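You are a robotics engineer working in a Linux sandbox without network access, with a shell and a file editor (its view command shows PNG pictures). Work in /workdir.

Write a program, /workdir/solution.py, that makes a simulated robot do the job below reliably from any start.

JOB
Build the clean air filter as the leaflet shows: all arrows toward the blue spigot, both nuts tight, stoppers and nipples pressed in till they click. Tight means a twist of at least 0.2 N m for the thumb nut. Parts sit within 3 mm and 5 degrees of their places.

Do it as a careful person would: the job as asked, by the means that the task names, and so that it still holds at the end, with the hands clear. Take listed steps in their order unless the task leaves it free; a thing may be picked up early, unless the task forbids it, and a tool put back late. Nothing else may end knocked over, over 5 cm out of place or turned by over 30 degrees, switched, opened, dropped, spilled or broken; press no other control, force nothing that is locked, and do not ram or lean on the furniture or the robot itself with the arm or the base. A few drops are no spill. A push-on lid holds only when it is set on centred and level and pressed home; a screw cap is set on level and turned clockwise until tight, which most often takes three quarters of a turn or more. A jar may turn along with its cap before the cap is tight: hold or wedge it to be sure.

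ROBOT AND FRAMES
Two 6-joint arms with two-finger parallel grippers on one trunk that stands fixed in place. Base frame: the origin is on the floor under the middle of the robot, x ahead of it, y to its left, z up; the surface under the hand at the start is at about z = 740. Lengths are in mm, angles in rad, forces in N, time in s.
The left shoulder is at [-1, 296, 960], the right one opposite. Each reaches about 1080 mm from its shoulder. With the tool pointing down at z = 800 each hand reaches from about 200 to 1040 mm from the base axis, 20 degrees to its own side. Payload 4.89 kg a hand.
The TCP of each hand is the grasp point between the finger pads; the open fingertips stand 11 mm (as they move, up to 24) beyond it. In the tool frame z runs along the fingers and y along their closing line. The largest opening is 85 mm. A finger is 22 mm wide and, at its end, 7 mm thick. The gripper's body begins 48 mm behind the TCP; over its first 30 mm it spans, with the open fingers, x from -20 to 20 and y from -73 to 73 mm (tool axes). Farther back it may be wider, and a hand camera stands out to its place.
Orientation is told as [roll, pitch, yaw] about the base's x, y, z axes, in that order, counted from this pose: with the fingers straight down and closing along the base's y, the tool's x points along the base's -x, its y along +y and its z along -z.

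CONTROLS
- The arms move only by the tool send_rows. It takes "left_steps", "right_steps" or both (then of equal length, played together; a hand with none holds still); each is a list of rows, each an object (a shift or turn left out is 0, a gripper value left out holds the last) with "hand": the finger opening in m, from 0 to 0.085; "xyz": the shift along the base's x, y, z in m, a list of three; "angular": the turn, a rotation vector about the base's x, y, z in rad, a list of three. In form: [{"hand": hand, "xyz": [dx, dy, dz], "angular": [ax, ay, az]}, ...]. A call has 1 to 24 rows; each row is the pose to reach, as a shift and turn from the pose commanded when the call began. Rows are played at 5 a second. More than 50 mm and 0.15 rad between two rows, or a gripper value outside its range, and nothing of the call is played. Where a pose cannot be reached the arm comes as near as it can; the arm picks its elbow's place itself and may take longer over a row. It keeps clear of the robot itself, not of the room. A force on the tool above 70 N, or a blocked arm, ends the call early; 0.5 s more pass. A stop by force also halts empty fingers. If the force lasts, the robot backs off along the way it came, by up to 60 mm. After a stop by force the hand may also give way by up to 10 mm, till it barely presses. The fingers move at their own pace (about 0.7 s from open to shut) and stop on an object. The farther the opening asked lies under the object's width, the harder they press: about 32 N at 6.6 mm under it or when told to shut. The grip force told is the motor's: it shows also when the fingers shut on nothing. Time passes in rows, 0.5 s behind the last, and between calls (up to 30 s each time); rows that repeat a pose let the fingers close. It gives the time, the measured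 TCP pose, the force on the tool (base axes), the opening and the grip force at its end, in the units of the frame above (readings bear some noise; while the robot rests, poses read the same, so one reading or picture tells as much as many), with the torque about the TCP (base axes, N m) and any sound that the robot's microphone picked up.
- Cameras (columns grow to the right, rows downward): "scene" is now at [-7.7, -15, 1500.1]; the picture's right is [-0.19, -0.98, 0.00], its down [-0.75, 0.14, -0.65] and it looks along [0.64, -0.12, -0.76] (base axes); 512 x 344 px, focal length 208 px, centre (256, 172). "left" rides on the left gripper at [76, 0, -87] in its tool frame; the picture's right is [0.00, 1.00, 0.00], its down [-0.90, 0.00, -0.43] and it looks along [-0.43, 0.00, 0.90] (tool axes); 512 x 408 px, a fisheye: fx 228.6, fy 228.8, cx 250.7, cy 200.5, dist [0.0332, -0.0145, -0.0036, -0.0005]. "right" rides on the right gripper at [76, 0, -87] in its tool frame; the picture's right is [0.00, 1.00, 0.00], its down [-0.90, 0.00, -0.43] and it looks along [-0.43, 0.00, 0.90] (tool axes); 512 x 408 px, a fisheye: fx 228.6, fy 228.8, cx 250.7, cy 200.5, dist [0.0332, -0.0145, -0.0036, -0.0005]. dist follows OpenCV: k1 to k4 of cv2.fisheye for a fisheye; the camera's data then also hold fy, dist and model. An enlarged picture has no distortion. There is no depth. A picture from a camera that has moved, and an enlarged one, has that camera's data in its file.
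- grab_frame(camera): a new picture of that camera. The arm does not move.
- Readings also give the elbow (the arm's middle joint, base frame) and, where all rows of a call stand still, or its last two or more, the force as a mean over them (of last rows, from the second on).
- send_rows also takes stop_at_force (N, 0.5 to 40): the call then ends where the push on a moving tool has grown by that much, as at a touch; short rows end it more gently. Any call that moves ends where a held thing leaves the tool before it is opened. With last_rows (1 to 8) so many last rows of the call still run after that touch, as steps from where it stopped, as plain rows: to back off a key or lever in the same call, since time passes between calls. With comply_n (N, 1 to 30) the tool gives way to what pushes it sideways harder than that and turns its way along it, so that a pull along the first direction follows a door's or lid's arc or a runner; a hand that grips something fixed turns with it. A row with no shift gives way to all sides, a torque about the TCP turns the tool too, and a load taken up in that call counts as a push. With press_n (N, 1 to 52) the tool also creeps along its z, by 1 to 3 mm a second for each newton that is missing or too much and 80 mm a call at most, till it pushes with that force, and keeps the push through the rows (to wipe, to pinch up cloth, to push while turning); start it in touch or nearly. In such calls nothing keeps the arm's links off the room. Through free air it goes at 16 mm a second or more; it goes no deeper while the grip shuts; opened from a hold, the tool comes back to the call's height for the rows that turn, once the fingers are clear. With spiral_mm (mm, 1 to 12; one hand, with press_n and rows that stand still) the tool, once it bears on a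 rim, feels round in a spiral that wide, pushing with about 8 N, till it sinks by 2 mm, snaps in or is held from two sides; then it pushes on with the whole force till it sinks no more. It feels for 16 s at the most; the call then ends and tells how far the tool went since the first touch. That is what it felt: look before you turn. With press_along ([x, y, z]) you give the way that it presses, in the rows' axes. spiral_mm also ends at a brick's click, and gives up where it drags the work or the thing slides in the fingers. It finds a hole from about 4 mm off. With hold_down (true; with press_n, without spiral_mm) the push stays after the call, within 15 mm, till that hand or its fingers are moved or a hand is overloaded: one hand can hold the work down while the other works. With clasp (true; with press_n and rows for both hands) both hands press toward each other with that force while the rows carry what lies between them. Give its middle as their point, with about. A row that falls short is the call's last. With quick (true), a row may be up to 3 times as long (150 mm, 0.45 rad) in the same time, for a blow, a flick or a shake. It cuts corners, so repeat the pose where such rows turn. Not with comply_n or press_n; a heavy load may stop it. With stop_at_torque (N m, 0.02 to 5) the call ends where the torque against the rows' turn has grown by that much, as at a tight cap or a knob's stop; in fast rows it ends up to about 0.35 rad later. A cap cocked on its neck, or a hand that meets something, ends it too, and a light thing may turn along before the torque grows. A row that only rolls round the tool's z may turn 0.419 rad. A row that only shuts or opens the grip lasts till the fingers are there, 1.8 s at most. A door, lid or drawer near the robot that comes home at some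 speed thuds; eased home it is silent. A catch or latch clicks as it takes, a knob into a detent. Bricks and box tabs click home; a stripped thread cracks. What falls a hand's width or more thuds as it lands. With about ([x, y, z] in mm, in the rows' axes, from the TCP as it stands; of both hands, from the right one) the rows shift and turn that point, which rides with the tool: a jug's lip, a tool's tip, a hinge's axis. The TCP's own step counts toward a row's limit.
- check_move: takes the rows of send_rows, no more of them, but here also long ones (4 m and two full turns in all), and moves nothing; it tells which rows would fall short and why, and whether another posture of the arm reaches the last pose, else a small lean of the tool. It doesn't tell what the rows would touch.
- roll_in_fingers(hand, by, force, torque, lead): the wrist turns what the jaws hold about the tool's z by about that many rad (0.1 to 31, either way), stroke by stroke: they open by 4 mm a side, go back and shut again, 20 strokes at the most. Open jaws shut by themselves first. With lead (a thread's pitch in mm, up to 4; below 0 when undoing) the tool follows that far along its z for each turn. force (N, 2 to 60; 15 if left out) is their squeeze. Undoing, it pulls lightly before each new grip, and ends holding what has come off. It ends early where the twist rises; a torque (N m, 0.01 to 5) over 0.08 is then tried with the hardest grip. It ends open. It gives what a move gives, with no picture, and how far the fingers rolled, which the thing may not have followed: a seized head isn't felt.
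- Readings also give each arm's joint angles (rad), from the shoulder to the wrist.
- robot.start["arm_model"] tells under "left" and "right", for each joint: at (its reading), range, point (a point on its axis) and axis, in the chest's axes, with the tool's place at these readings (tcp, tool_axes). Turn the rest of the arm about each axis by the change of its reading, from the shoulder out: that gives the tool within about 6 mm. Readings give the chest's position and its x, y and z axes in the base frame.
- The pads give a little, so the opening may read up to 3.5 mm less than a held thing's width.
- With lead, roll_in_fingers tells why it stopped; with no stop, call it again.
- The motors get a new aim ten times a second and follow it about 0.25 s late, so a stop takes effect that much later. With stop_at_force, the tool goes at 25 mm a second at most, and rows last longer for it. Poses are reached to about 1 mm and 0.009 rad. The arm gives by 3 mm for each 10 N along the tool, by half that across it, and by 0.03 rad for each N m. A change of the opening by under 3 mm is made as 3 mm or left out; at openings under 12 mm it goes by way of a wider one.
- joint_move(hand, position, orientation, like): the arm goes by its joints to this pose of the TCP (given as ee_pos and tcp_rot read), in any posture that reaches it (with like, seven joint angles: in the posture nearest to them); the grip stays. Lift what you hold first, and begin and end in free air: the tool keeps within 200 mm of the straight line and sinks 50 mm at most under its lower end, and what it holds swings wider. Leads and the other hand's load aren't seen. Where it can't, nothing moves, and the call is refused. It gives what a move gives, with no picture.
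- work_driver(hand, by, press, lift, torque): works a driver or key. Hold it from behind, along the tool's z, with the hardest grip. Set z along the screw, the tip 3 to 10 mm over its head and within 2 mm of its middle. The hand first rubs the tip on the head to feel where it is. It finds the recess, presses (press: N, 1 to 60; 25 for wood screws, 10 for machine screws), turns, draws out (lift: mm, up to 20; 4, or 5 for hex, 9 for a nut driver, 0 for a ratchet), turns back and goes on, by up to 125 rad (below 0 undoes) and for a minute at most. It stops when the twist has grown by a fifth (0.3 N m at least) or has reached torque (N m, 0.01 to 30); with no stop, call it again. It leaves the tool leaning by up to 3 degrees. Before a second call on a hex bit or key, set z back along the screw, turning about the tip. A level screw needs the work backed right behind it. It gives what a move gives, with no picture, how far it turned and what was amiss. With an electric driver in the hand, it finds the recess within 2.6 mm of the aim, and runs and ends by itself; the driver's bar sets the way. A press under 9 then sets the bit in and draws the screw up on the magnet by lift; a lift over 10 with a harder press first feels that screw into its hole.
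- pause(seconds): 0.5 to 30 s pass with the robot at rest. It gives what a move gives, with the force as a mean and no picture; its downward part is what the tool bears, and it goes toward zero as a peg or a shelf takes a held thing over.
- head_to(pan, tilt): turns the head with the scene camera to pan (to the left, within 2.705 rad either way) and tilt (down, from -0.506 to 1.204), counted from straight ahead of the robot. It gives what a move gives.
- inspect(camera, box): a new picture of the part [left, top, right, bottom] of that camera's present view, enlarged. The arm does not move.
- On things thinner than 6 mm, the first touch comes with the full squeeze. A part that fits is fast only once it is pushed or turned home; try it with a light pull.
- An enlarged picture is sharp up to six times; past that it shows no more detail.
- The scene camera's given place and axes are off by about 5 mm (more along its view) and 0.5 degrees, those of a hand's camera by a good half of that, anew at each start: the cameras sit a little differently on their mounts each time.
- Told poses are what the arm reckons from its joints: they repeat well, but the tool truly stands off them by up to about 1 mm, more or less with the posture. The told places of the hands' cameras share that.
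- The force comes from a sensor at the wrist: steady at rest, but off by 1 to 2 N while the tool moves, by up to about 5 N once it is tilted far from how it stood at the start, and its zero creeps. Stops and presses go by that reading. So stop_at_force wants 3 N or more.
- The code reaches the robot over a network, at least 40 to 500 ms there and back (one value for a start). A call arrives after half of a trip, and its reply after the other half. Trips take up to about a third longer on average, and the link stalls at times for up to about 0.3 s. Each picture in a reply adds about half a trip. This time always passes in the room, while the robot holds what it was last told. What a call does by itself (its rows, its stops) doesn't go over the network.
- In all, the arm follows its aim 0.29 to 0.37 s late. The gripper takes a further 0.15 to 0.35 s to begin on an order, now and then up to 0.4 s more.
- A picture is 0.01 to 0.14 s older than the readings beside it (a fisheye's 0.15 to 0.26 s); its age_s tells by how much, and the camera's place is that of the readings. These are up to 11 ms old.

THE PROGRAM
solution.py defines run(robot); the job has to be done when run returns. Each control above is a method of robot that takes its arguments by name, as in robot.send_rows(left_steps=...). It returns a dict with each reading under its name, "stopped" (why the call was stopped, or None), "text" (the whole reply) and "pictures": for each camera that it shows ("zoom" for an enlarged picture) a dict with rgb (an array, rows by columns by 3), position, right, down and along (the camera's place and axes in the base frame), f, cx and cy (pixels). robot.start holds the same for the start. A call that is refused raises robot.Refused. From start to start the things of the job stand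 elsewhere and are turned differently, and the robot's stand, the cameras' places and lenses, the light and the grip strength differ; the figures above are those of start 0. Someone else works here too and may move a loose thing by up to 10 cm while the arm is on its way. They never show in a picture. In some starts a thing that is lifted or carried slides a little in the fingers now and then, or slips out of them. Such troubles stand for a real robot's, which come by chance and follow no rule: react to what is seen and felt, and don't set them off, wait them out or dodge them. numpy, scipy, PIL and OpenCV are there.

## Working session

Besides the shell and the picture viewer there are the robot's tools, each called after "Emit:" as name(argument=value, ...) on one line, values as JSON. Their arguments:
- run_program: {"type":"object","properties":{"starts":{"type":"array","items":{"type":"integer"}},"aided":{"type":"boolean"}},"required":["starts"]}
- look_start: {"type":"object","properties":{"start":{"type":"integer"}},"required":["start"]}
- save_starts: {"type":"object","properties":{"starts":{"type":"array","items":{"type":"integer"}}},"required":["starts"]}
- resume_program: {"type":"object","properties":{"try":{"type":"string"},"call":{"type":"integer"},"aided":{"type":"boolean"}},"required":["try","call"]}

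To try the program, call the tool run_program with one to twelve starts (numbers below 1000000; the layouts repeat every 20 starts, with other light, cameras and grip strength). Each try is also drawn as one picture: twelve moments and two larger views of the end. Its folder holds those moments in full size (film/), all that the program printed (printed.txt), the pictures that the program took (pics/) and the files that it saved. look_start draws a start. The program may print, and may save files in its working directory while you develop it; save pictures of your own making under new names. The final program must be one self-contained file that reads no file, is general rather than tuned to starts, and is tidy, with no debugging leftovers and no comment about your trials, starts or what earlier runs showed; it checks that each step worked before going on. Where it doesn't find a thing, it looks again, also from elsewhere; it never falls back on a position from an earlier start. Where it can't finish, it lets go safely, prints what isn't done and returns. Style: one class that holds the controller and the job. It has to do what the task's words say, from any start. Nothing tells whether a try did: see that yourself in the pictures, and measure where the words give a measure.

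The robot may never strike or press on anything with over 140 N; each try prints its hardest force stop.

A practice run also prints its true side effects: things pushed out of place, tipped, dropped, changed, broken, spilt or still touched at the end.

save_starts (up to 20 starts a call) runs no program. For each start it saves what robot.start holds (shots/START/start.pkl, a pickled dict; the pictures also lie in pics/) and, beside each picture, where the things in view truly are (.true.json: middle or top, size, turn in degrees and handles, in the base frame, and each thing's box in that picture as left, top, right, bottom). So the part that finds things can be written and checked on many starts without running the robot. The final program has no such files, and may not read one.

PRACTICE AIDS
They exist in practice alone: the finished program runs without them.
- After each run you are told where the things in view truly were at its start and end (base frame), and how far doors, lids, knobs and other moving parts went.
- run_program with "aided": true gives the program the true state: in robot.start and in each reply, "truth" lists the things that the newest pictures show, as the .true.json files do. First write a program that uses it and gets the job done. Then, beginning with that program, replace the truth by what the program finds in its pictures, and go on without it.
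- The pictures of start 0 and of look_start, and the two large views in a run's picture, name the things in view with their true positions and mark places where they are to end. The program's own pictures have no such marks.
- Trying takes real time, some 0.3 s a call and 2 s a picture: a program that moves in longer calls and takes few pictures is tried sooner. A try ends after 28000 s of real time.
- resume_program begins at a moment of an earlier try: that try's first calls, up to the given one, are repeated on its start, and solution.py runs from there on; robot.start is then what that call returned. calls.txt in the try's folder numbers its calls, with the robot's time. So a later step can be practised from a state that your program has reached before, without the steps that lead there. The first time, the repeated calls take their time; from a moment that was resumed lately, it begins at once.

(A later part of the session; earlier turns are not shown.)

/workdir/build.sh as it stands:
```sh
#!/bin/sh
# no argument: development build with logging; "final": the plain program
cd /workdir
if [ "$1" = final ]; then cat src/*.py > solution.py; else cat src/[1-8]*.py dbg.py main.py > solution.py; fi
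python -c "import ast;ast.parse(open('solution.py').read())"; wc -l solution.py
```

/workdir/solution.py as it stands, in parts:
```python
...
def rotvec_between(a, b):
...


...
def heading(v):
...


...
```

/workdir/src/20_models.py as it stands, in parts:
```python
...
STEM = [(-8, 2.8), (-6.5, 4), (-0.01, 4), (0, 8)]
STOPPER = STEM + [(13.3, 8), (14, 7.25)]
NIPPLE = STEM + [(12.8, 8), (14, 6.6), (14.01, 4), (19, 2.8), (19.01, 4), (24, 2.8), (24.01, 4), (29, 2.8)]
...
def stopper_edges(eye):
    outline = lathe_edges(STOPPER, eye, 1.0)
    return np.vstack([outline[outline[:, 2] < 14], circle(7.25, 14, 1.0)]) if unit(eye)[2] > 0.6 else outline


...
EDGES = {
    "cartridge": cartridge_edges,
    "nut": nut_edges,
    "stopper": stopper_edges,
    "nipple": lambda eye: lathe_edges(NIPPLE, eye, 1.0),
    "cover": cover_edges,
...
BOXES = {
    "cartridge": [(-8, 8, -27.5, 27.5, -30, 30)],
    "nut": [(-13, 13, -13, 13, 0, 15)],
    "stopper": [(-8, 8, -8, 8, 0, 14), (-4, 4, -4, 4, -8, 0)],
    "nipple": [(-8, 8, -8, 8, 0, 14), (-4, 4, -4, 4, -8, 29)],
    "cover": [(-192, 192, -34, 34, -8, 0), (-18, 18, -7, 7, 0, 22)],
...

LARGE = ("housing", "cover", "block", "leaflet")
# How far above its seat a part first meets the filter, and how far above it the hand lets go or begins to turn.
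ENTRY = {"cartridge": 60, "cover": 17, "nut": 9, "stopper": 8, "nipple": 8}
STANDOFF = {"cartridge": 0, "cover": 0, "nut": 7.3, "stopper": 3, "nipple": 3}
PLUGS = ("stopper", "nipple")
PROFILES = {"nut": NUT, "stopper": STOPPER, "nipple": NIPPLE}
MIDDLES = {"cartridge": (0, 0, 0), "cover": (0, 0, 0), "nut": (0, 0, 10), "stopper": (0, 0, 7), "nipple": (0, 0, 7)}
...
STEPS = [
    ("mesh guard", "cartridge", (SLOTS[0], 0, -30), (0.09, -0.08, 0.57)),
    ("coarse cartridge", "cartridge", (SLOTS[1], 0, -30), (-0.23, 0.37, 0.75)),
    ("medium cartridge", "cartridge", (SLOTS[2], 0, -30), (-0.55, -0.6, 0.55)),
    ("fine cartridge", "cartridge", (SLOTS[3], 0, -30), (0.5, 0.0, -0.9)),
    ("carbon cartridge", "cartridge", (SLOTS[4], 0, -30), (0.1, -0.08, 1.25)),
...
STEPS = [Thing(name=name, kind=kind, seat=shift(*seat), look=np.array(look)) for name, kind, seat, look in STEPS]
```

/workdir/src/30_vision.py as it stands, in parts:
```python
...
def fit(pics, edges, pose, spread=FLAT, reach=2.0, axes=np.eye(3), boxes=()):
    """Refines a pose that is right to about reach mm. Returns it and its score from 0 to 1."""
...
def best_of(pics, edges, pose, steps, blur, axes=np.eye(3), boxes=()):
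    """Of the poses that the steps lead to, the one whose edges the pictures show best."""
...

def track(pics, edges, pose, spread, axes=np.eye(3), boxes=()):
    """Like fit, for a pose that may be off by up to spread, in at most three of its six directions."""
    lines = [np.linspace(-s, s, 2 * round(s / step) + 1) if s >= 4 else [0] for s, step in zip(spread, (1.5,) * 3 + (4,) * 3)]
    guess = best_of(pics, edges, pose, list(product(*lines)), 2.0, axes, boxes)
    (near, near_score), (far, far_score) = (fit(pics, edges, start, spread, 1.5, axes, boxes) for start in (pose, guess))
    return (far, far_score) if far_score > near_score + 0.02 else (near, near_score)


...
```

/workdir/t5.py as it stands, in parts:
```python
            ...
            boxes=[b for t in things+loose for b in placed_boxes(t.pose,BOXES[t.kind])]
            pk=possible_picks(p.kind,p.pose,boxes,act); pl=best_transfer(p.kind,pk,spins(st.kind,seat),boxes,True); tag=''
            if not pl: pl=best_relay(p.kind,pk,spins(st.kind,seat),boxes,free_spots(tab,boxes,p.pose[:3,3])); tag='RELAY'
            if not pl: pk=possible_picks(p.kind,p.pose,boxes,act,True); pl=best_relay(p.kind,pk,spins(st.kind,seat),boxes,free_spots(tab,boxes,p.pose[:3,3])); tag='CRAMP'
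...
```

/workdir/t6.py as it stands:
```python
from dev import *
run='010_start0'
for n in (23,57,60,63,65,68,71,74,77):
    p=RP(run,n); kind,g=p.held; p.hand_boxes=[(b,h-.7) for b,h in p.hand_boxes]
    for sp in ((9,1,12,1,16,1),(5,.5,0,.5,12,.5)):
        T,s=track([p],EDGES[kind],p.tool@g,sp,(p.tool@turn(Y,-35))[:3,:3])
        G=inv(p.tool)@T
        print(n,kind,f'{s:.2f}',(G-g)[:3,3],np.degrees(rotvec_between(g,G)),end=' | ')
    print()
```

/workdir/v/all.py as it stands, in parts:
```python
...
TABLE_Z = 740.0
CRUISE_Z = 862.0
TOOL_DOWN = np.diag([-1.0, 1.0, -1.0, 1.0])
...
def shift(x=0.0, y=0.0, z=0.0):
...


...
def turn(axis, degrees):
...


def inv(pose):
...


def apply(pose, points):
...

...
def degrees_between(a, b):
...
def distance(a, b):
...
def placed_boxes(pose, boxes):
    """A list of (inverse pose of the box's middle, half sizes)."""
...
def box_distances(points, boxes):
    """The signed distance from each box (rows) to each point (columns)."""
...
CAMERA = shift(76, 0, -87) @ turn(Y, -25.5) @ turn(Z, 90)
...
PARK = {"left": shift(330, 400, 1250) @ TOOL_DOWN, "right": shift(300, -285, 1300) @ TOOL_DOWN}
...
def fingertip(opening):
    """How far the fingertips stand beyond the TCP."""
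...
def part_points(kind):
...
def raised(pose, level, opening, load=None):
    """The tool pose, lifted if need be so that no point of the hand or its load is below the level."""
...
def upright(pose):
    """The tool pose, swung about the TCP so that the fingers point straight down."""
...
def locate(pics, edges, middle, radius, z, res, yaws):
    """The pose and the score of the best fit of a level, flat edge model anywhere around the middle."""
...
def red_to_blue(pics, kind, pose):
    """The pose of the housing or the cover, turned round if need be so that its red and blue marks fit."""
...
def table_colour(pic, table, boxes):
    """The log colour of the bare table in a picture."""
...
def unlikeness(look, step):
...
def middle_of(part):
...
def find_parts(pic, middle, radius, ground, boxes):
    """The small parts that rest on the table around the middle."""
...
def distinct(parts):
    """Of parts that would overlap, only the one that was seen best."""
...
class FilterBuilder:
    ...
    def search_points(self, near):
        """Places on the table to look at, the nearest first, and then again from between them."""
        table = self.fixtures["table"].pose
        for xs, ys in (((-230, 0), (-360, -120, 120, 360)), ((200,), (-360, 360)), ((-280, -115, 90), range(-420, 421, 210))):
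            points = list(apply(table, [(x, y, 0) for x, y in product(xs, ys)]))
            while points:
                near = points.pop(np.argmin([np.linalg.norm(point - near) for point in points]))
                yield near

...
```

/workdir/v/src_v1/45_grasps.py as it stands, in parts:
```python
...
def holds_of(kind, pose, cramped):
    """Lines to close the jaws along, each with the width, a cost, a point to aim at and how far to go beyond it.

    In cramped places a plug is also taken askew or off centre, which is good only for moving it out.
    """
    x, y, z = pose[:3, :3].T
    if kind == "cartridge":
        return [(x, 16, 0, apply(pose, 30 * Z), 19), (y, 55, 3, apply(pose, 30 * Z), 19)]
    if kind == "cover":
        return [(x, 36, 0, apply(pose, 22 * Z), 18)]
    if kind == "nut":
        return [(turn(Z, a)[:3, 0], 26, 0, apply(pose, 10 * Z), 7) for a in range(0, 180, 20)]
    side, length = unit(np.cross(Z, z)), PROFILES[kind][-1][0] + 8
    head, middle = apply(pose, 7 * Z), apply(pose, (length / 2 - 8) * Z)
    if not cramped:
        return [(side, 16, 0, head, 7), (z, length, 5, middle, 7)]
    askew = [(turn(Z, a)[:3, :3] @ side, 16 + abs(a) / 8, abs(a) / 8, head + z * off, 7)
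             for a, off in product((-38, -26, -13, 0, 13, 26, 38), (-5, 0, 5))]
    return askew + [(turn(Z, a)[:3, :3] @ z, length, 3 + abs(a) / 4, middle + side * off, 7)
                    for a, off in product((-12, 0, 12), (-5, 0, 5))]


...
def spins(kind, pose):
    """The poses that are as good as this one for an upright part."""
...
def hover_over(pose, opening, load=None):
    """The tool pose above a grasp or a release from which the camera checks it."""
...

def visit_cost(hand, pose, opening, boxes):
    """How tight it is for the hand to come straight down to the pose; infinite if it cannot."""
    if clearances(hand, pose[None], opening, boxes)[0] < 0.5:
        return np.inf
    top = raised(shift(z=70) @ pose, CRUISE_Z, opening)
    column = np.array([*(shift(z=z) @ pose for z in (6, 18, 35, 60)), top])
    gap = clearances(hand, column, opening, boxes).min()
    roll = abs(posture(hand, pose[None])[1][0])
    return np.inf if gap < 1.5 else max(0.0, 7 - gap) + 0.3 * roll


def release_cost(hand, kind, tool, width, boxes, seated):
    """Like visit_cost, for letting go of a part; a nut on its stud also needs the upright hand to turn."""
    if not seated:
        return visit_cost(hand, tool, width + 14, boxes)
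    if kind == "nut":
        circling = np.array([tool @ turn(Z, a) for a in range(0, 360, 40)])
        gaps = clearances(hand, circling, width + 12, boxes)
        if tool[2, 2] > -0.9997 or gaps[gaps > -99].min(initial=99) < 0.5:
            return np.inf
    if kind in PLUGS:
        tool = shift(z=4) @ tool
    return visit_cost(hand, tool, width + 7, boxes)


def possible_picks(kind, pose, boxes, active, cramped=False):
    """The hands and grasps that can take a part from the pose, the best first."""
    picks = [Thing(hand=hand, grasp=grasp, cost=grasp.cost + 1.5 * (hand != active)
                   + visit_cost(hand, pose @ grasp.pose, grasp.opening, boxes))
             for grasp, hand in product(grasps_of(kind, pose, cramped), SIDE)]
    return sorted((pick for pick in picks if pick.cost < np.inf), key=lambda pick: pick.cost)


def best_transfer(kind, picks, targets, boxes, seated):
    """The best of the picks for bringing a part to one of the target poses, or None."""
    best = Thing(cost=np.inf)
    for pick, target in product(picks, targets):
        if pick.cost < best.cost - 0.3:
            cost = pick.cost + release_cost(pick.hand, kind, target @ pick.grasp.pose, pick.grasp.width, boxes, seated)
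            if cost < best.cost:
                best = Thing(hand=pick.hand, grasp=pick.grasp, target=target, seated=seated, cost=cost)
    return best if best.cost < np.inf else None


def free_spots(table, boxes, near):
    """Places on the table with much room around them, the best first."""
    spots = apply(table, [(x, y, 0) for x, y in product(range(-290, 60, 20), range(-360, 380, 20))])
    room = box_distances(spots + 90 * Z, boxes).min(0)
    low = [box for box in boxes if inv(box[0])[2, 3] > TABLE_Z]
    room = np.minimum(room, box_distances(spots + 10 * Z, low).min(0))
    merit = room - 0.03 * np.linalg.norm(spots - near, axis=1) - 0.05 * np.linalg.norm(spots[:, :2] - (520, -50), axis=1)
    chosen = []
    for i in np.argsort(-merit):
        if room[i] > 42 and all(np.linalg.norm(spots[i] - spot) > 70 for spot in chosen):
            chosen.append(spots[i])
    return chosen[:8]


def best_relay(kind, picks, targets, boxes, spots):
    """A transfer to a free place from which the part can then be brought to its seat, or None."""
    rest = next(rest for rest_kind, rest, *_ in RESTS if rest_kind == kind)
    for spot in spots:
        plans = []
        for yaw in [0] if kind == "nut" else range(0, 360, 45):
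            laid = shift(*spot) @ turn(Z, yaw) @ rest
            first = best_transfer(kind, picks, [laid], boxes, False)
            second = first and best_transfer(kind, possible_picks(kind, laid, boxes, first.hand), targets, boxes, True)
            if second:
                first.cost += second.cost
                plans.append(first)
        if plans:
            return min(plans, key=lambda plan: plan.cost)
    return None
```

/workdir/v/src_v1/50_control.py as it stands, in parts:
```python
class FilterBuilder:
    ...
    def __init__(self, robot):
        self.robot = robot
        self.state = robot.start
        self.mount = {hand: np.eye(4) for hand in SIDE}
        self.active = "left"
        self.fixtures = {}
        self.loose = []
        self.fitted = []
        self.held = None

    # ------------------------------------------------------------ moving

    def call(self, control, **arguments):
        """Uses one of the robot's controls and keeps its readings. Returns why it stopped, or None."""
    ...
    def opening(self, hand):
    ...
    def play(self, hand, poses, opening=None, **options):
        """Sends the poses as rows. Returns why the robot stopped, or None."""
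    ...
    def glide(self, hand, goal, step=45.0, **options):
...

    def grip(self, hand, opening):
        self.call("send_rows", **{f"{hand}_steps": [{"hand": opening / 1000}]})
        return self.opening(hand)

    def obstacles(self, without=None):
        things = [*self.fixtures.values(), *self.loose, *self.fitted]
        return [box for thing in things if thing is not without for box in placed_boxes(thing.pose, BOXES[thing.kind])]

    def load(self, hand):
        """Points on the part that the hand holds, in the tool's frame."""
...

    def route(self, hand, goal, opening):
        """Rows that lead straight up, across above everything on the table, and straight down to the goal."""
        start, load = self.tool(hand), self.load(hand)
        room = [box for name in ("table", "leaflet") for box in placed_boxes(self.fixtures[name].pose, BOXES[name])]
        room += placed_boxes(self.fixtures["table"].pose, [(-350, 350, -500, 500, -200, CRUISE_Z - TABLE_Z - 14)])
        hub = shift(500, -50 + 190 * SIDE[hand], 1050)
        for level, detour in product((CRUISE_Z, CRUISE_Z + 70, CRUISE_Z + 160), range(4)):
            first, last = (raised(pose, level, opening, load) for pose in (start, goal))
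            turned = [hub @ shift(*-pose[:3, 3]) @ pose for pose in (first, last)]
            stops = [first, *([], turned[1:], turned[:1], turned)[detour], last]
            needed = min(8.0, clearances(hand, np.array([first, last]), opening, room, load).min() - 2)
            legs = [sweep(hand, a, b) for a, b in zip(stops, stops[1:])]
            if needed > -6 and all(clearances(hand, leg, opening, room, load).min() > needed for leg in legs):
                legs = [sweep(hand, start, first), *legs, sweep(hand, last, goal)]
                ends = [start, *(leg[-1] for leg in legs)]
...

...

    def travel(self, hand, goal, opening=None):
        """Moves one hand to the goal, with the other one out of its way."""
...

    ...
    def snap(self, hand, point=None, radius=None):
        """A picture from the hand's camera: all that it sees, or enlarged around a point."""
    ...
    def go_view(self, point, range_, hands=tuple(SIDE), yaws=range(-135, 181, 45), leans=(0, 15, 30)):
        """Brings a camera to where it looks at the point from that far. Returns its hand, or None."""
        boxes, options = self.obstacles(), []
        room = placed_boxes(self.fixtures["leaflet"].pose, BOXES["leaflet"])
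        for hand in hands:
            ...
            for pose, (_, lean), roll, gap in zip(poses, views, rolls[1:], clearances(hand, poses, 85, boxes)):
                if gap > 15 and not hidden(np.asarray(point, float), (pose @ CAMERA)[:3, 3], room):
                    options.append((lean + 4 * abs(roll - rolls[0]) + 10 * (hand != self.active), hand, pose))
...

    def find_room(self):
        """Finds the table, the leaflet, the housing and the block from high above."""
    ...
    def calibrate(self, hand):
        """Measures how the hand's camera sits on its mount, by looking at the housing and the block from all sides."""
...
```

```bash
cd /workdir && sed -i 's/(13.3, 8), (14, 7.25)/(13, 8), (14, 7)/; s/circle(7.25, 14, 1.0)/circle(7, 14, 1.0)/' src/20_models.py && python - <<'E'
def sub(f,a,b,n=1):
    s=open(f).read(); assert s.count(a)>=1,(f,a); open(f,'w').write(s.replace(a,b,n))
sub('src/30_vision.py','''def track(pics, edges, pose, spread, axes=np.eye(3), boxes=()):
    """Like fit, for a pose that may be off by up to spread, in at most three of its six directions."""
    lines = [np.linspace(-s, s, 2 * round(s / step) + 1) if s >= 4 else [0] for s, step in zip(spread, (1.5,) * 3 + (4,) * 3)]
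    guess = best_of(pics, edges, pose, list(product(*lines)), 2.0, axes, boxes)
    (near, near_score), (far, far_score) = (fit(pics, edges, start, spread, 1.5, axes, boxes) for start in (pose, guess))
    return (far, far_score) if far_score > near_score + 0.02 else (near, near_score)
''','''def track(pics, edges, pose, limits, axes=np.eye(3), boxes=()):
    """Like fit, for a pose that may be off by up to the limits. Where these are wide, a grid is searched first."""
    lines = [np.linspace(-limit, limit, 2 * round(limit / step) + 1) if limit > 4 else [0]
             for limit, step in zip(limits, (1.5, 1.5, 1.5, 4, 4, 4))]
    guess = best_of(pics, edges, pose, list(product(*lines)), 2.0, axes, boxes)
    near, far = (fit(pics, edges, start, np.divide(limits, 3), 1.5, axes, boxes) for start in (pose, guess))
    return far if far[1] > near[1] + 0.05 else near
''')
E
sed -i 's/for sp in ((9,1,12,1,16,1),(5,.5,0,.5,12,.5))/for sp in ((10,1.5,12,2,16,2),(6,1.5,2,1,12,1))/; s/(23,57/(23,50,54,57/' t6.py; python t6.py
```

```text
23 cartridge 0.88 [-1.56 -0.36  1.08] [-0.26  0.48  0.32] | 23 cartridge 0.82 [-0.61 -0.37  0.26] [-0.1   1.02  0.22] | 
50 cover 0.80 [ 0.   -0.02  7.07] [-0.07  0.18  0.34] | 50 cover 0.64 [1.78 0.9  4.17] [-0.56  1.35 -0.02] | 
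54 cover 0.81 [0.03 0.19 6.62] [-1.3  -0.03  0.21] | 54 cover 0.58 [ 2.04 -0.83  2.62] [-0.48  2.    0.6 ] | 
57 nut 0.68 [-1.39 -0.93  0.7 ] [-0.21  0.37  0.  ] | 57 nut 0.63 [-0.63 -0.95 -0.04] [-0.06  1.36  0.  ] | 
60 nut 0.66 [-1.04 -0.5   0.77] [ 0.01 -0.22 -0.  ] | 60 nut 0.63 [-0.36 -0.49  0.09] [-0.    0.39  0.  ] | 
63 stopper 0.87 [-1.79 -0.01  2.07] [-0.03  0.44 -0.04] | 63 stopper 0.65 [-0.44 -0.    0.46] [-0.02  0.71 -0.03] | 
65 stopper 0.78 [-1.37 -0.51  1.92] [-0.02 -1.95 -0.03] | 65 stopper 0.69 [-0.17 -0.48  0.48] [-0.01 -1.48 -0.01] | 
68 stopper 0.79 [-1.36  0.14  2.02] [-0.09  1.48  0.1 ] | 68 stopper 0.82 [-0.34  0.15  0.28] [-0.03 -2.17  0.04] | 
71 stopper 0.79 [-1.45 -0.47  2.14] [ 0.3   1.09 -0.36] | 71 stopper 0.77 [-0.4  -0.47  0.29] [ 0.08 -2.45 -0.09] | 
74 stopper 0.77 [-1.48  0.11  1.72] [ 0.27  1.72 -0.33] | 74 stopper 0.71 [-0.12  0.11  0.09] [ 0.11  1.39 -0.13] | 
77 stopper 0.79 [-1.23  0.25  1.59] [ 0.16  1.29 -0.2 ] | 77 stopper 0.75 [-0.03  0.26  0.14] [ 0.08  0.99 -0.1 ] | 
```

```bash
cd /workdir && python - <<'E'
def sub(f,a,b,n=1):
    s=open(f).read(); assert s.count(a)>=1,(f,a); open(f,'w').write(s.replace(a,b,n))
f='src/50_control.py'
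s=open(f).read()
a=s.index('    def route('); b=s.index('    def travel(')
s=s[:a]+'''    def room(self):
        """What a travelling arm keeps clear of: the walls, the leaflet and a layer over everything on the table."""
        table = self.fixtures["table"].pose
        layer = (-350, 350, -500, 500, -200, CRUISE_Z - TABLE_Z - 14)
        return placed_boxes(table, [*BOXES["table"], layer]) + placed_boxes(self.fixtures["leaflet"].pose, BOXES["leaflet"])

    def move(self, hand, goal, opening=None):
        for _ in range(3):
            rows = route(hand, self.tool(hand), goal, max(opening or 0, self.opening(hand)), self.room(), self.load(hand))
            stopped = self.play(hand, rows, opening) if rows else f"the {hand} arm has no clear way"
            if stopped:
                raise RuntimeError(stopped)
            if distance(self.tool(hand), goal) < 3 and degrees_between(self.tool(hand), goal) < 2:
                return
        raise RuntimeError(f"the {hand} arm falls short")

'''+s[b:]
s=s.replace('''    def grip(self, hand, opening):''','''    def settle(self, hand, goal, opening=None):
        """Goes straight to a pose nearby and corrects what the arm leaves over."""
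        for _ in range(3):
            stopped = self.glide(hand, goal, opening=opening)
            if stopped:
                raise RuntimeError(stopped)
            if distance(self.tool(hand), goal) < 0.6:
                return

    def lower(self, hand, goal, force, beyond):
        """Goes straight down to a little beyond the goal, or until a touch. Returns the height left."""
        height = distance(self.tool(hand), goal)
        heights = [*np.linspace(height, 4, int(height / 20) + 2)[1:-1], *np.arange(min(height, 4), -beyond - 0.1, -2)]
        stopped = self.play(hand, [shift(z=z) @ goal for z in heights], stop_at_force=force)
        if stopped and "as was asked" not in stopped:
            raise RuntimeError(stopped)
        return self.tool(hand)[2, 3] - goal[2, 3]

    def rise(self, hand, height):
        self.glide(hand, shift(z=height) @ self.tool(hand), 25)

    def grip(self, hand, opening):''')
s=s.replace('''        self.held = None

''','''        self.held = None
        self.last_seen = None

''',1)
s=s.replace('''        things = [*self.fixtures.values(), *self.loose, *self.fitted]
        return [box for thing in things if thing is not without for box in placed_boxes(thing.pose, BOXES[thing.kind])]
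''','''        return boxes_of(thing for thing in (*self.fixtures.values(), *self.loose, *self.fitted) if thing is not without)
''')
s=s.replace('''        return placed_boxes(table, [*BOXES["table"], layer]) + placed_boxes(self.fixtures["leaflet"].pose, BOXES["leaflet"])''','''        return placed_boxes(table, [layer]) + boxes_of([self.fixtures["table"], self.fixtures["leaflet"]])''')
s=s.replace('''        table = self.fixtures["table"].pose
        layer = (-350, 350, -500, 500, -200, CRUISE_Z - TABLE_Z - 14)
        return placed_boxes(table, [layer]) + boxes_of([self.fixtures["table"], self.fixtures["leaflet"]])''','''        table, leaflet = self.fixtures["table"], self.fixtures["leaflet"]
        return boxes_of([table, leaflet]) + placed_boxes(table.pose, [(-350, 350, -500, 500, 0, CRUISE_Z - TABLE_Z - 14)])''')
s=s.replace('room = placed_boxes(self.fixtures["leaflet"].pose, BOXES["leaflet"])','leaflet = boxes_of([self.fixtures["leaflet"]])').replace('(pose @ CAMERA)[:3, 3], room)','(pose @ CAMERA)[:3, 3], leaflet)')
open(f,'w').write(s.rstrip()+'\n\n')

sub('src/20_models.py','''LARGE = (''','''def boxes_of(things):
    return [box for thing in things for box in placed_boxes(thing.pose, BOXES[thing.kind])]


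LARGE = (''')

f='src/45_grasps.py'
s=open(f).read()
s=s.replace('''def visit_cost(''','''def lookout(kind, seat, grip, opening):
    """The tool pose above a seat from which the camera sees it past the held part, and not too flatly."""
    tool = seat @ inv(grip)
    tool = raised(shift(*-25 * tool[:2, 2]) @ tool, CRUISE_Z, opening, apply(grip, part_points(kind)))
    return shift(z=max(0.0, seat[2, 3] + 100 - (tool @ CAMERA)[2, 3])) @ tool


def visit_cost(''')
a=s.index('def best_transfer'); b=s.index('def free_spots')
s=s[:a]+'''def best_transfer(kind, picks, targets, boxes, room, seated):
    """The best of the picks for bringing a part to one of the target poses, or None."""
    best = Thing(cost=np.inf)
    for pick, target in product(picks, targets):
        hand, grasp = pick.hand, pick.grasp
        if pick.cost < best.cost - 0.3:
            cost = pick.cost + release_cost(hand, kind, target @ grasp.pose, grasp.width, boxes, seated)
            if cost < best.cost:
                grip = inv(grasp.pose)
                end = lookout(kind, target, grip, grasp.width) if seated else target @ grasp.pose
                if route(hand, pick.tool, end, grasp.width, room, apply(grip, part_points(kind))):
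                    best = Thing(hand=hand, grasp=grasp, target=target, seated=seated, cost=cost)
    return best if best.cost < np.inf else None


'''+s[b:]
s=s.replace('''    picks = [Thing(hand=hand, grasp=grasp, cost=grasp.cost + 1.5 * (hand != active)
                   + visit_cost(hand, pose @ grasp.pose, grasp.opening, boxes))
''','''    picks = [Thing(hand=hand, grasp=grasp, tool=pose @ grasp.pose,
                   cost=grasp.cost + 1.5 * (hand != active) + visit_cost(hand, pose @ grasp.pose, grasp.opening, boxes))
''')
s=s.replace('''    room = box_distances(spots + 90 * Z, boxes).min(0)
    low = [box for box in boxes if inv(box[0])[2, 3] > TABLE_Z]
    room = np.minimum(room, box_distances(spots + 10 * Z, low).min(0))
    merit = room - 0.03''','''    standing = [box for box in boxes if inv(box[0])[2, 3] > TABLE_Z]
    gap = box_distances(spots + 10 * Z, standing).min(0)
    merit = np.minimum(gap, 100) - 0.03''').replace('if room[i] > 42','if gap[i] > 42')
s=s.replace('def best_relay(kind, picks, targets, boxes, spots)','def best_relay(kind, picks, targets, boxes, room, spots)')
s=s.replace('[laid], boxes, False)','[laid], boxes, room, False)').replace('targets, boxes, True)','targets, boxes, room, True)')
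open(f,'w').write(s)
E
cat > src/60_job.py <<'E'
    def relocate(self, thing, point):
        """Looks around a point for the housing or the cover. Tells whether it was found."""
        hand = self.go_view(np.array([*point[:2], TABLE_Z]), 330)
        if hand is None:
            return False
        pics, z = [self.snap(hand)], TABLE_Z + (68 if thing.kind == "housing" else 8)
        pose, score = locate(pics, EDGES[thing.kind], point, 330, z, 1.5, np.arange(0, 360, 1.5))
        self.note("relocate", thing.kind, score, pose, pose)
        if score < 0.45:
            return False
        thing.pose = red_to_blue(pics, thing.kind, pose)
        return True

    def search_points(self, near):
        """Places on the table to look at, the nearest first, and then again from between them."""
        table = self.fixtures["table"].pose
        for xs, ys in (((-230, 0), (-360, -120, 120, 360)), ((200,), (-360, 360)), ((-280, -115, 90), range(-420, 421, 210))):
            points = list(apply(table, [(x, y, 0) for x, y in product(xs, ys)]))
            while points:
                near = points.pop(np.argmin([np.linalg.norm(point - near) for point in points]))
                yield near

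    def observe(self, point):
        """Looks down on a part of the table and notes the small parts there."""
        hand = self.go_view(point, 380)
        if hand:
            pic = self.snap(hand, point, 180)
            boxes = boxes_of(thing for thing in (*self.fixtures.values(), *self.loose, *self.fitted) if thing.kind in LARGE)
            seen = find_parts(pic, point, 220, table_colour(pic, self.fixtures["table"].pose, boxes), boxes)
            self.loose = distinct(self.loose + seen)

    def wanted(self):
        return STEPS[len(self.fitted):]

    def named_parts(self):
        """Pairs the steps still to do with the loose parts that look most like theirs."""
        steps = self.wanted()
        costs = np.array([[unlikeness(part.look, step) - 0.2 * part.score if part.kind == step.kind else 9.0
                           for part in self.loose] + [0.5] * len(steps) for step in steps])
        return [(steps[i], self.loose[j]) for i, j in zip(*linear_sum_assignment(costs)) if j < len(self.loose)]

    def survey(self):
        """Looks for the parts that are not accounted for, first where one was last seen."""
        near = np.array([*self.last_seen[:2], TABLE_Z])
        if any(step.kind == "cover" for step in self.wanted()) and all(part.kind != "cover" for part in self.loose):
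            cover = Thing(kind="cover", look=np.zeros(3), score=1.0)
            front = apply(self.fixtures["table"].pose, [(-240, y, 0) for y in (0, -200, 200)])
            if any(self.relocate(cover, point) for point in (*front, near)):
                self.loose.append(cover)
        for point in (near, *self.search_points(near)):
            if len(self.named_parts()) == len(self.wanted()):
                return
            self.observe(point)

    def forget(self, part):
        self.loose = [other for other in self.loose if other is not part]
        self.last_seen = middle_of(part)

    def confirm(self, hand, part):
        """Takes a close look at a loose part and corrects its pose."""
        pic = self.snap(hand) if part.kind == "cover" else self.snap(hand, middle_of(part), 45)
        guesses = [part.pose] + [part.pose @ shift(z=14) @ turn(Y, 180)] * (part.kind in PLUGS)
        fits = [track([pic], EDGES[part.kind], guess, (9, 9, 0, 0, 0, 12), boxes=self.obstacles(part)) for guess in guesses]
        pose, score = max(fits, key=lambda f: f[1])
        self.note("confirm", part.kind, score, pose, part.pose)
        if score < 0.45:
            self.forget(part)
            raise RuntimeError("it is no longer where it was")
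        part.pose = pose

    def seat_of(self, step):
        return self.fixtures["housing"].pose @ step.seat

    def move_filter(self, change):
        for thing in (self.fixtures["housing"], *self.fitted):
            thing.pose = change @ thing.pose

    def measure_seat(self, hand, step):
        """Corrects the filter's pose from a picture of the housing, or of the cover on it. Tells whether it is there."""
        mark = next((part for part in self.fitted if part.kind == "cover"), self.fixtures["housing"])
        pic = self.snap(hand, self.seat_of(step)[:3, 3], 90) if mark.kind == "cover" else self.snap(hand)
        opaque = [part for part in self.fitted if part.kind in PROFILES]
        if self.held and step.kind != "cover":
            opaque.append(Thing(kind=step.kind, pose=self.tool(hand) @ self.held.grip))
        pose, score = track([pic], EDGES[mark.kind], mark.pose, (6, 6, 0, 0, 0, 1), boxes=boxes_of(opaque))
        self.note("seat", mark.kind, score, pose, mark.pose)
        if score > 0.4:
            self.move_filter(pose @ inv(mark.pose))
        return score > 0.4

    def measure_grip(self):
        """Corrects the pose of the held part in the hand."""
        hand, kind = self.held.hand, self.held.part.kind
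        tool = self.tool(hand)
        pose, sight = tool @ self.held.grip, (tool @ turn(Y, -35))[:3, :3]
        pic = self.snap(hand) if kind == "cover" else self.snap(hand, apply(pose, MIDDLES[kind]), 45 if kind == "cartridge" else 28)
        found, score = track([pic], EDGES[kind], pose, (6, 1.5, 4, 1, 12, 1) if kind in PLUGS else (10, 1.5, 12, 2, 16, 2), sight)
        self.note("grip", kind, score, inv(tool) @ found, self.held.grip)
        if score > 0.45:
            self.held.grip = inv(tool) @ found
        return score > 0.45

    def sees_seated(self, hand, step):
        """Whether the hand's camera shows the step's part on its seat."""
        seat = self.seat_of(step)
        pic = self.snap(hand) if step.kind == "cover" else self.snap(hand, apply(seat, MIDDLES[step.kind]), 45)
        boxes = boxes_of([self.fixtures["housing"]]) if step.kind == "cartridge" else ()
        pose, score = fit([pic], EDGES[step.kind], seat, (1.5, 1.5, 0.3, 0, 0, 0.5), boxes=boxes)
        self.note("seated", step.kind, score, pose, seat)
        return score > 0.35 and distance(pose, seat) < 3.5

    # ------------------------------------------------------------ handling

    def plan(self, part, step):
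        """How to get the part to its seat: at once, or by way of a free place on the table."""
        boxes, room, targets = self.obstacles(part), self.room(), spins(part.kind, self.seat_of(step))
        picks = possible_picks(part.kind, part.pose, boxes, self.active)
        plan = best_transfer(part.kind, picks, targets, boxes, room, True)
        if plan is None and part.kind != "cover":
            picks = picks or possible_picks(part.kind, part.pose, boxes, self.active, cramped=True)
            spots = free_spots(self.fixtures["table"].pose, boxes, part.pose[:3, 3])
            plan = best_relay(part.kind, picks, targets, boxes, room, spots)
        if plan is None:
            self.loose = []
            raise RuntimeError("no way to take it was found")
        return plan

    def pick_up(self, part, step):
        """Takes a loose part. Returns the plan that it was taken for."""
        for _ in range(3):
            plan, planned = self.plan(part, step), part.pose
            hand, grasp = plan.hand, plan.grasp
            self.travel(hand, hover_over(part.pose @ grasp.pose, grasp.opening), max(grasp.opening, 50))
            self.confirm(hand, part)
            if distance(planned, part.pose) < 4 and degrees_between(planned, part.pose) < 12:
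                break
        goal = part.pose @ grasp.pose
        self.settle(hand, shift(z=self.tool(hand)[2, 3] - goal[2, 3]) @ goal, grasp.opening)
        self.forget(part)
        if self.lower(hand, goal, 6, beyond=0) > 2.5:
            raise RuntimeError("the fingers met something on their way down")
        width = self.grip(hand, 0)
        self.note("grasp", part.kind, width, self.tool(hand), goal)
        if abs(width - grasp.width) > 5:
            self.grip(hand, grasp.opening)
            raise RuntimeError("the fingers did not close on it")
        self.held = Thing(hand=hand, part=part, grip=inv(self.tool(hand)) @ part.pose, width=width)
        self.rise(hand, 30)
        self.check_hold()
        return plan

    def check_hold(self):
        hand = self.held.hand
        if self.opening(hand) < self.held.width - 6:
            self.held, self.last_seen = None, self.tool(hand)[:3, 3]
            raise RuntimeError("it slipped out of the fingers")

    def let_go(self, gap):
        hand, self.held = self.held.hand, None
        self.grip(hand, min(self.opening(hand) + gap, 85))

    def set_down(self, target):
        """Puts the held part on the table."""
        held, hand = self.held, self.held.hand
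        self.travel(hand, hover_over(target @ inv(held.grip), held.width, self.load(hand)))
        self.check_hold()
        self.measure_grip()
        goal = target @ inv(held.grip)
        self.settle(hand, shift(z=self.tool(hand)[2, 3] - goal[2, 3]) @ goal)
        self.lower(hand, goal, 4, beyond=4)
        self.let_go(14)
        self.rise(hand, 60)
        held.part.pose = target
        self.loose.append(held.part)

    def insert(self, step, target):
        """Brings the held part down onto its seat; where it does not go in, it is measured anew and tried a little aside."""
        held, hand, housing = self.held, self.held.hand, self.fixtures["housing"]
        seat = inv(housing.pose) @ target
        for x, y in ((0, 0), (0, 0), (0, 0), (1, 0), (-1, 0), (0, 1), (0, -1), (2, 0), (-2, 0), (0, 2), (0, -2)):
            self.travel(hand, lookout(step.kind, housing.pose @ seat, held.grip, held.width))
            self.check_hold()
            if not self.measure_seat(hand, step):
                raise RuntimeError("the housing is not where it was")
            if not self.measure_grip():
                raise RuntimeError("it is not seen between the fingers")
            goal = housing.pose @ shift(x, y, STANDOFF[step.kind]) @ seat @ inv(held.grip)
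            if step.kind == "nut" and degrees_between(goal, upright(goal)) < 4:
                goal = upright(goal)
            if release_cost(hand, step.kind, shift(z=2) @ goal, held.width - 2, self.obstacles(), True) == np.inf:
                raise RuntimeError("it has slid too far in the fingers")
            self.glide(hand, shift(z=self.tool(hand)[2, 3] - goal[2, 3]) @ goal)
            self.settle(hand, shift(z=ENTRY[step.kind] + 7) @ goal)
            left = self.lower(hand, goal, 7, beyond=4)
            self.note("insert", step.kind, left, self.tool(hand), goal)
            self.check_hold()
            if left < 2.5:
                return
        raise RuntimeError("it would not go in")

    def tighten(self, step):
        """Screws down the nut that the hand holds on its stud."""
        hand = self.held.hand
        home = (self.seat_of(step) @ inv(self.held.grip))[2, 3]
        start = self.tool(hand)
        self.play(hand, [start] * 3, press_n=8)
        self.held = None
        for _ in range(6):
            self.call("roll_in_fingers", hand=hand, by=31, lead=1.25, torque=0.33)
            height = self.tool(hand)[2, 3] - home
            self.note("roll", "nut", height, self.tool(hand), start)
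            if "rose to the torque" in self.state["text"] and height > -2.5:
                return
            if height < -1:
                self.rise(hand, -height)
        raise RuntimeError("it did not get tight")

    def press_home(self, step):
        """Presses a plug that stands in its hole with the closed fingertips, till it clicks."""
        top, boxes = self.seat_of(step) @ shift(z=PROFILES[step.kind][-1][0] + fingertip(0)), self.obstacles()
        options = [(visit_cost(hand, pose, 0, boxes) + 3 * (hand != self.active), hand, pose)
                   for hand in SIDE for pose in (top @ turn(Z, a) @ TOOL_DOWN for a in range(0, 360, 30))]
        _, hand, goal = min(options, key=lambda option: option[0])
        self.travel(hand, shift(z=40) @ goal, 0)
        if not self.sees_seated(hand, step):
            raise RuntimeError("it does not stand in its hole")
        for force in (28, 38):
            self.settle(hand, shift(z=8) @ goal)
            stopped = self.play(hand, [shift(z=z) @ goal for z in np.arange(6, -16, -1.5)], stop_at_force=force)
            clicked, height = "snap" in self.state["text"], self.tool(hand)[2, 3] - goal[2, 3]
            self.note("press", step.kind, clicked, self.tool(hand), goal)
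            self.rise(hand, 20)
            if clicked:
                return
        if not stopped or height > 1:
            raise RuntimeError("it did not click")

    def place(self, step):
        """Fetches the step's part. Tells whether it is on its seat now, or has only been moved to a better place."""
        if len(self.named_parts()) < len(self.wanted()):
            self.survey()
        parts = [part for named, part in self.named_parts() if named.name == step.name]
        if not parts:
            raise RuntimeError("it was not found")
        plan = self.pick_up(min(parts, key=lambda part: distance(part.pose, self.seat_of(step))), step)
        if plan.seated:
            self.insert(step, plan.target)
        else:
            self.set_down(plan.target)
        return plan.seated

    def fasten(self, step):
        """Tightens, presses or just lets go of the part on its seat, and checks the result."""
        hand = self.active
        if self.held:
            self.tighten(step) if step.kind == "nut" else self.let_go(7)
            self.rise(hand, 45)
        if step.kind in PLUGS:
            self.press_home(step)
        elif not self.sees_seated(hand, step):
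            raise RuntimeError("it is not seen in its place")

    def recover(self, step):
        """After a failed attempt, puts back what is still held and looks at the filter. Tells whether the part is in it."""
        hand, housing = self.active, self.fixtures["housing"]
        self.rise(hand, 30)
        if self.held and self.opening(hand) > self.held.width - 6:
            self.set_down(self.held.part.pose)
        elif self.held:
            self.held, self.last_seen = None, self.tool(hand)[:3, 3]
        hand = self.go_view(self.seat_of(step)[:3, 3], 200)
        if hand and self.measure_seat(hand, step):
            return step.kind != "nut" and self.sees_seated(hand, step)
        found = Thing(kind="housing")
        if self.relocate(found, housing.pose[:3, 3]):
            self.move_filter(found.pose @ inv(housing.pose))
        return False

    def do_step(self, step):
        """Works on a step till it is done, looking anew after each attempt that went wrong."""
        troubled = False
        for _ in range(10):
            try:
                if (troubled and self.recover(step)) or self.place(step):
                    self.fasten(step)
                    self.fitted.append(Thing(kind=step.kind, pose=self.seat_of(step)))
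                    return
                troubled = False
            except (RuntimeError, self.robot.Refused) as trouble:
                self.trouble(step, trouble)
                troubled = True
        raise RuntimeError(f"gave up on the {step.name}")

    def trouble(self, step, trouble):
        print(f"{step.name}: {trouble}")

    def build(self):
        try:
            self.find_room()
            for hand in SIDE:
                self.calibrate(hand)
            self.last_seen = apply(self.fixtures["table"].pose, (-230, -360, 0))
            for step in STEPS:
                self.do_step(step)
        except (RuntimeError, self.robot.Refused) as trouble:
            print(trouble)
        for hand in SIDE:
            self.move(hand, PARK[hand], 85)
        print("Not done: " + ", ".join(step.name for step in self.wanted()) if self.wanted() else "The filter is built.")

    def note(self, *args):
        pass

E
python - <<'E'
def sub(f,a,b,n=1):
    s=open(f).read(); assert s.count(a)>=1,(f,a); open(f,'w').write(s.replace(a,b,n))
sub('/workdir/src/20_models.py','''# How far above its seat a part first meets the filter, and how far above it the hand lets go or begins to turn.
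ENTRY = {"cartridge": 60, "cover": 17, "nut": 9, "stopper": 8, "nipple": 8}
STANDOFF = {"cartridge": 0, "cover": 0, "nut": 7.3, "stopper": 3, "nipple": 3}''','''# How far above its seat a part is let go or begins to be turned, and how much higher it first meets the filter.
STANDOFF = {"cartridge": 0, "cover": 0, "nut": 7.3, "stopper": 3, "nipple": 3}
ENTRY = {"cartridge": 60, "cover": 17, "nut": 2, "stopper": 5, "nipple": 5}''')
f='/workdir/src/45_grasps.py'
sub(f,'''    if kind in PLUGS:
        tool = shift(z=4) @ tool
''','''''')
sub(f,'cost = pick.cost + release_cost(hand, kind, target @ grasp.pose, grasp.width, boxes, seated)','''tool = shift(z=4 * (seated and kind in PLUGS)) @ target @ grasp.pose
            cost = pick.cost + release_cost(hand, kind, tool, grasp.width, boxes, seated)''')
sub(f,'if seated else target @ grasp.pose','if seated else tool')
sub(f,'''        return [(turn(Z, a)[:3, 0], 26, 0, apply(pose, 10 * Z), 7)''','''        return [(turn(Z, a)[:3, 0], 26, 0, apply(pose, 10 * Z), 5.5)''')
sub('/workdir/src/60_job.py','shift(z=2) @ goal, held.width - 2','shift(z=3.5) @ goal, held.width - 2')
sub('/workdir/t5.py',"pk=possible_picks(p.kind,p.pose,boxes,act); pl=best_transfer(p.kind,pk,spins(st.kind,seat),boxes,True)","room=boxes_of(things[:2])+placed_boxes(tab,[(-350,350,-500,500,0,108)]); pk=possible_picks(p.kind,p.pose,boxes,act); pl=best_transfer(p.kind,pk,spins(st.kind,seat),boxes,room,True)")
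s=open('/workdir/t5.py').read().replace('seat),boxes,free_spots','seat),boxes,room,free_spots'); open('/workdir/t5.py','w').write(s)
E
(python t5.py 0 1 2 3 4 5 6 7 8 9 > v/t5a.txt 2>&1 &) ; python t5.py 10 11 12 13 14 15 16 17 18 19; sleep 5; cat v/t5a.txt
```

```text
10 stop:RELAYw22r0/6 red :RELAYw16r0/1 26s
11 carb:w16r40/9 blue:RELAYw37r0/6 19s
12 mesh:w16r30/8 stop:RELAYw22r15/7 red :CRAMPw20.75r15/7 29s
13 mesh:RELAYw55r15/10 15s
14 carb:RELAYw16r40/8 14s
15 coar:RELAYw55l15/10 stop:RELAYw22r15/7 stop:RELAYw16l0/2 blue:RELAYw16r15/4 28s
16 thum:RELAYw26l15/5 stop:RELAYw16l15/2 red :CRAMPw20.75l15/12 blue:RELAYw37l50/13 53s
17 blue:RELAYw16r0/1 14s
18 safe:RELAYw55r30/11 flow:RELAYw16l0/6 stop:CRAMPw16.0l0/6 20s
19 medi:w16r30/7 carb:w16r30/8 stop:RELAYw22r0/6 red :RELAYw37r0/6 18s
0 medi:RELAYw55r15/11 red :RELAYw16r0/1 16s
1 safe:RELAYw55r30/9 stop:RELAYw16r0/2 red :RELAYw37r0/6 20s
2 medi:w16r30/8 safe:w16r40/10 red :RELAYw16r0/1 20s
3 mesh:w16r30/9 red :RELAYw16r0/1 13s
4 mesh:RELAYw55r15/12 carb:RELAYw16r30/8 11s
5 medi:w16r30/8 flow:RELAYw16l0/6 stop:RELAYw16r0/2 stop:RELAYw16r30/4 blue:RELAYw16r0/1 31s
6 mesh:RELAYw55r30/14 12s
7 safe:RELAYw16r0/3 blue:RELAYw37r15/14 18s
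8 medi:RELAYw16r30/8 safe:RELAYw55r30/9 stop:RELAYw16r0/1 red :RELAYw37r0/6 32s
9 medi:w16r40/9 9s
```

```bash
cd /workdir && cat > dbg.py <<'E'


import pickle as _pk, time as _time, traceback as _tb
np.set_printoptions(precision=2,suppress=True,linewidth=170)
def desc(T): return 'None' if T is None else f'({T[0,3]:.1f},{T[1,3]:.1f},{T[2,3]:.1f}) yaw {heading(T[:3,0]):.1f} up {np.round(T[:3,2],3)}'
_STD=('time_s','left_','right_','chest','head pan','truth')
class _Rob:
    def __init__(s,r,log): s._r=r; s._log=log; s.start=r.start; s.Refused=r.Refused; s.n=0; s.truth=None
    def __getattr__(s,k):
        f=getattr(s._r,k)
        def g(**a):
            r=f(**a); s.n+=1
            if r.get('pictures') and 'truth' in r: s.truth=r['truth']
            return r
        return g
class Dbg(FilterBuilder):
    n=0
    def __init__(s,robot):
        s.log=open('log.txt','w',buffering=1); super().__init__(_Rob(robot,None))
    def p(s,*a): print(*a,file=s.log)
    def call(s,control,**a):
        r=super().call(control,**a)
        ex=[l[:300] for l in s.state['text'].split('\n') if l and not l.startswith(_STD) and 'joints allow' not in l and 'hardest' not in l and 'as was asked' not in l]
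        if ex: s.p(f'   #{s.robot.n} t{s.state["time_s"]} {control}',ex)
        return r
    def snap(s,hand,point=None,radius=None):
        p=super().snap(hand,point,radius); s.n+=1
        d=dict(vars(p),rgb=p.rgb.astype('u1'),fields={},hand=hand,point=point,radius=radius,tool=s.tool(hand),t=s.state['time_s'],
               fixtures={k:v.pose for k,v in s.fixtures.items()},held=s.held and (s.held.part.kind,s.held.grip),opening=s.opening(hand),
               loose=[dict(vars(t)) for t in s.loose],fitted=[dict(vars(t)) for t in s.fitted],truth=s.robot.truth,call=s.robot.n,mount=dict(s.mount))
        _pk.dump(d,open(f'p{s.n:03d}.pkl','wb')); p.n=s.n
        return p
    def calibrate(s,hand):
        super().calibrate(hand); m=s.mount[hand]
        s.p('calibrated',hand,m[:3,3],np.degrees(rotvec_between(np.eye(4),m)),desc(s.fixtures['housing'].pose),desc(s.fixtures['block'].pose),'t',s.state['time_s'])
    def find_room(s):
        super().find_room()
        for k,v in s.fixtures.items(): s.p(k,desc(v.pose))
        if LEAFLET: s.snap('right',apply(s.fixtures['leaflet'].pose,(0,0,150)),230)
    def note(s,what,kind,val,T,T0):
        d=(T-T0)[:3,3]; r=np.degrees(rotvec_between(T0,T))
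        s.p(f'  [{s.n}] #{s.robot.n} t{s.state["time_s"]:.0f} {what} {kind} {val:.2f} d {d} r {r}', f"F {s.state[s.active+'_wrist_force']} z {T[2,3]:.1f}" if what in('insert','press','roll') else '')
    def plan(s,part,step):
        t=_time.process_time(); p=super().plan(part,step); g=part.pose@p.grasp.pose
        s.p(f'PLAN {step.name} at {part.pose[:2,3]} {p.hand} w{p.grasp.width} o{p.grasp.opening} tilt {np.degrees(np.arccos(min(1,-g[2,2]))):.0f} cam {"high" if g[2,0]>0.01 else "low"} cost {p.cost:.1f}', 'direct' if p.seated else f'relay {p.target[:2,3]}', f'{_time.process_time()-t:.1f}s #{s.robot.n}')
        return p
    def survey(s):
        super().survey(); nm={id(p):st.name for st,p in s.named_parts()}
        s.p('SURVEY t',s.state['time_s'],f'[{s.n}]','; '.join(f"{nm.get(id(p),'?'+p.kind)[:7]} {p.pose[0,3]:.0f},{p.pose[1,3]:.0f} {p.score:.2f}" for p in s.loose))
    def trouble(s,step,trouble):
        super().trouble(step,trouble); s.snap(s.active)
        s.p(f'TROUBLE [{s.n}] #{s.robot.n} t{s.state["time_s"]} {step.name}: {trouble}; tool {desc(s.tool(s.active))} w {s.opening(s.active)}')
E
cat > main.py <<'E'
LEAFLET=True
def run(robot):
    b=Dbg(robot)
    try: b.build()
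    except Exception: b.p(_tb.format_exc()); print(_tb.format_exc()[-400:])
    b.p('END t',b.state['time_s'],'fitted',len(b.fitted))
E
./build.sh; python -m pyflakes solution.py 2>&1 | head
```

```text
1391 solution.py
python3.13: No module named pyflakes
```

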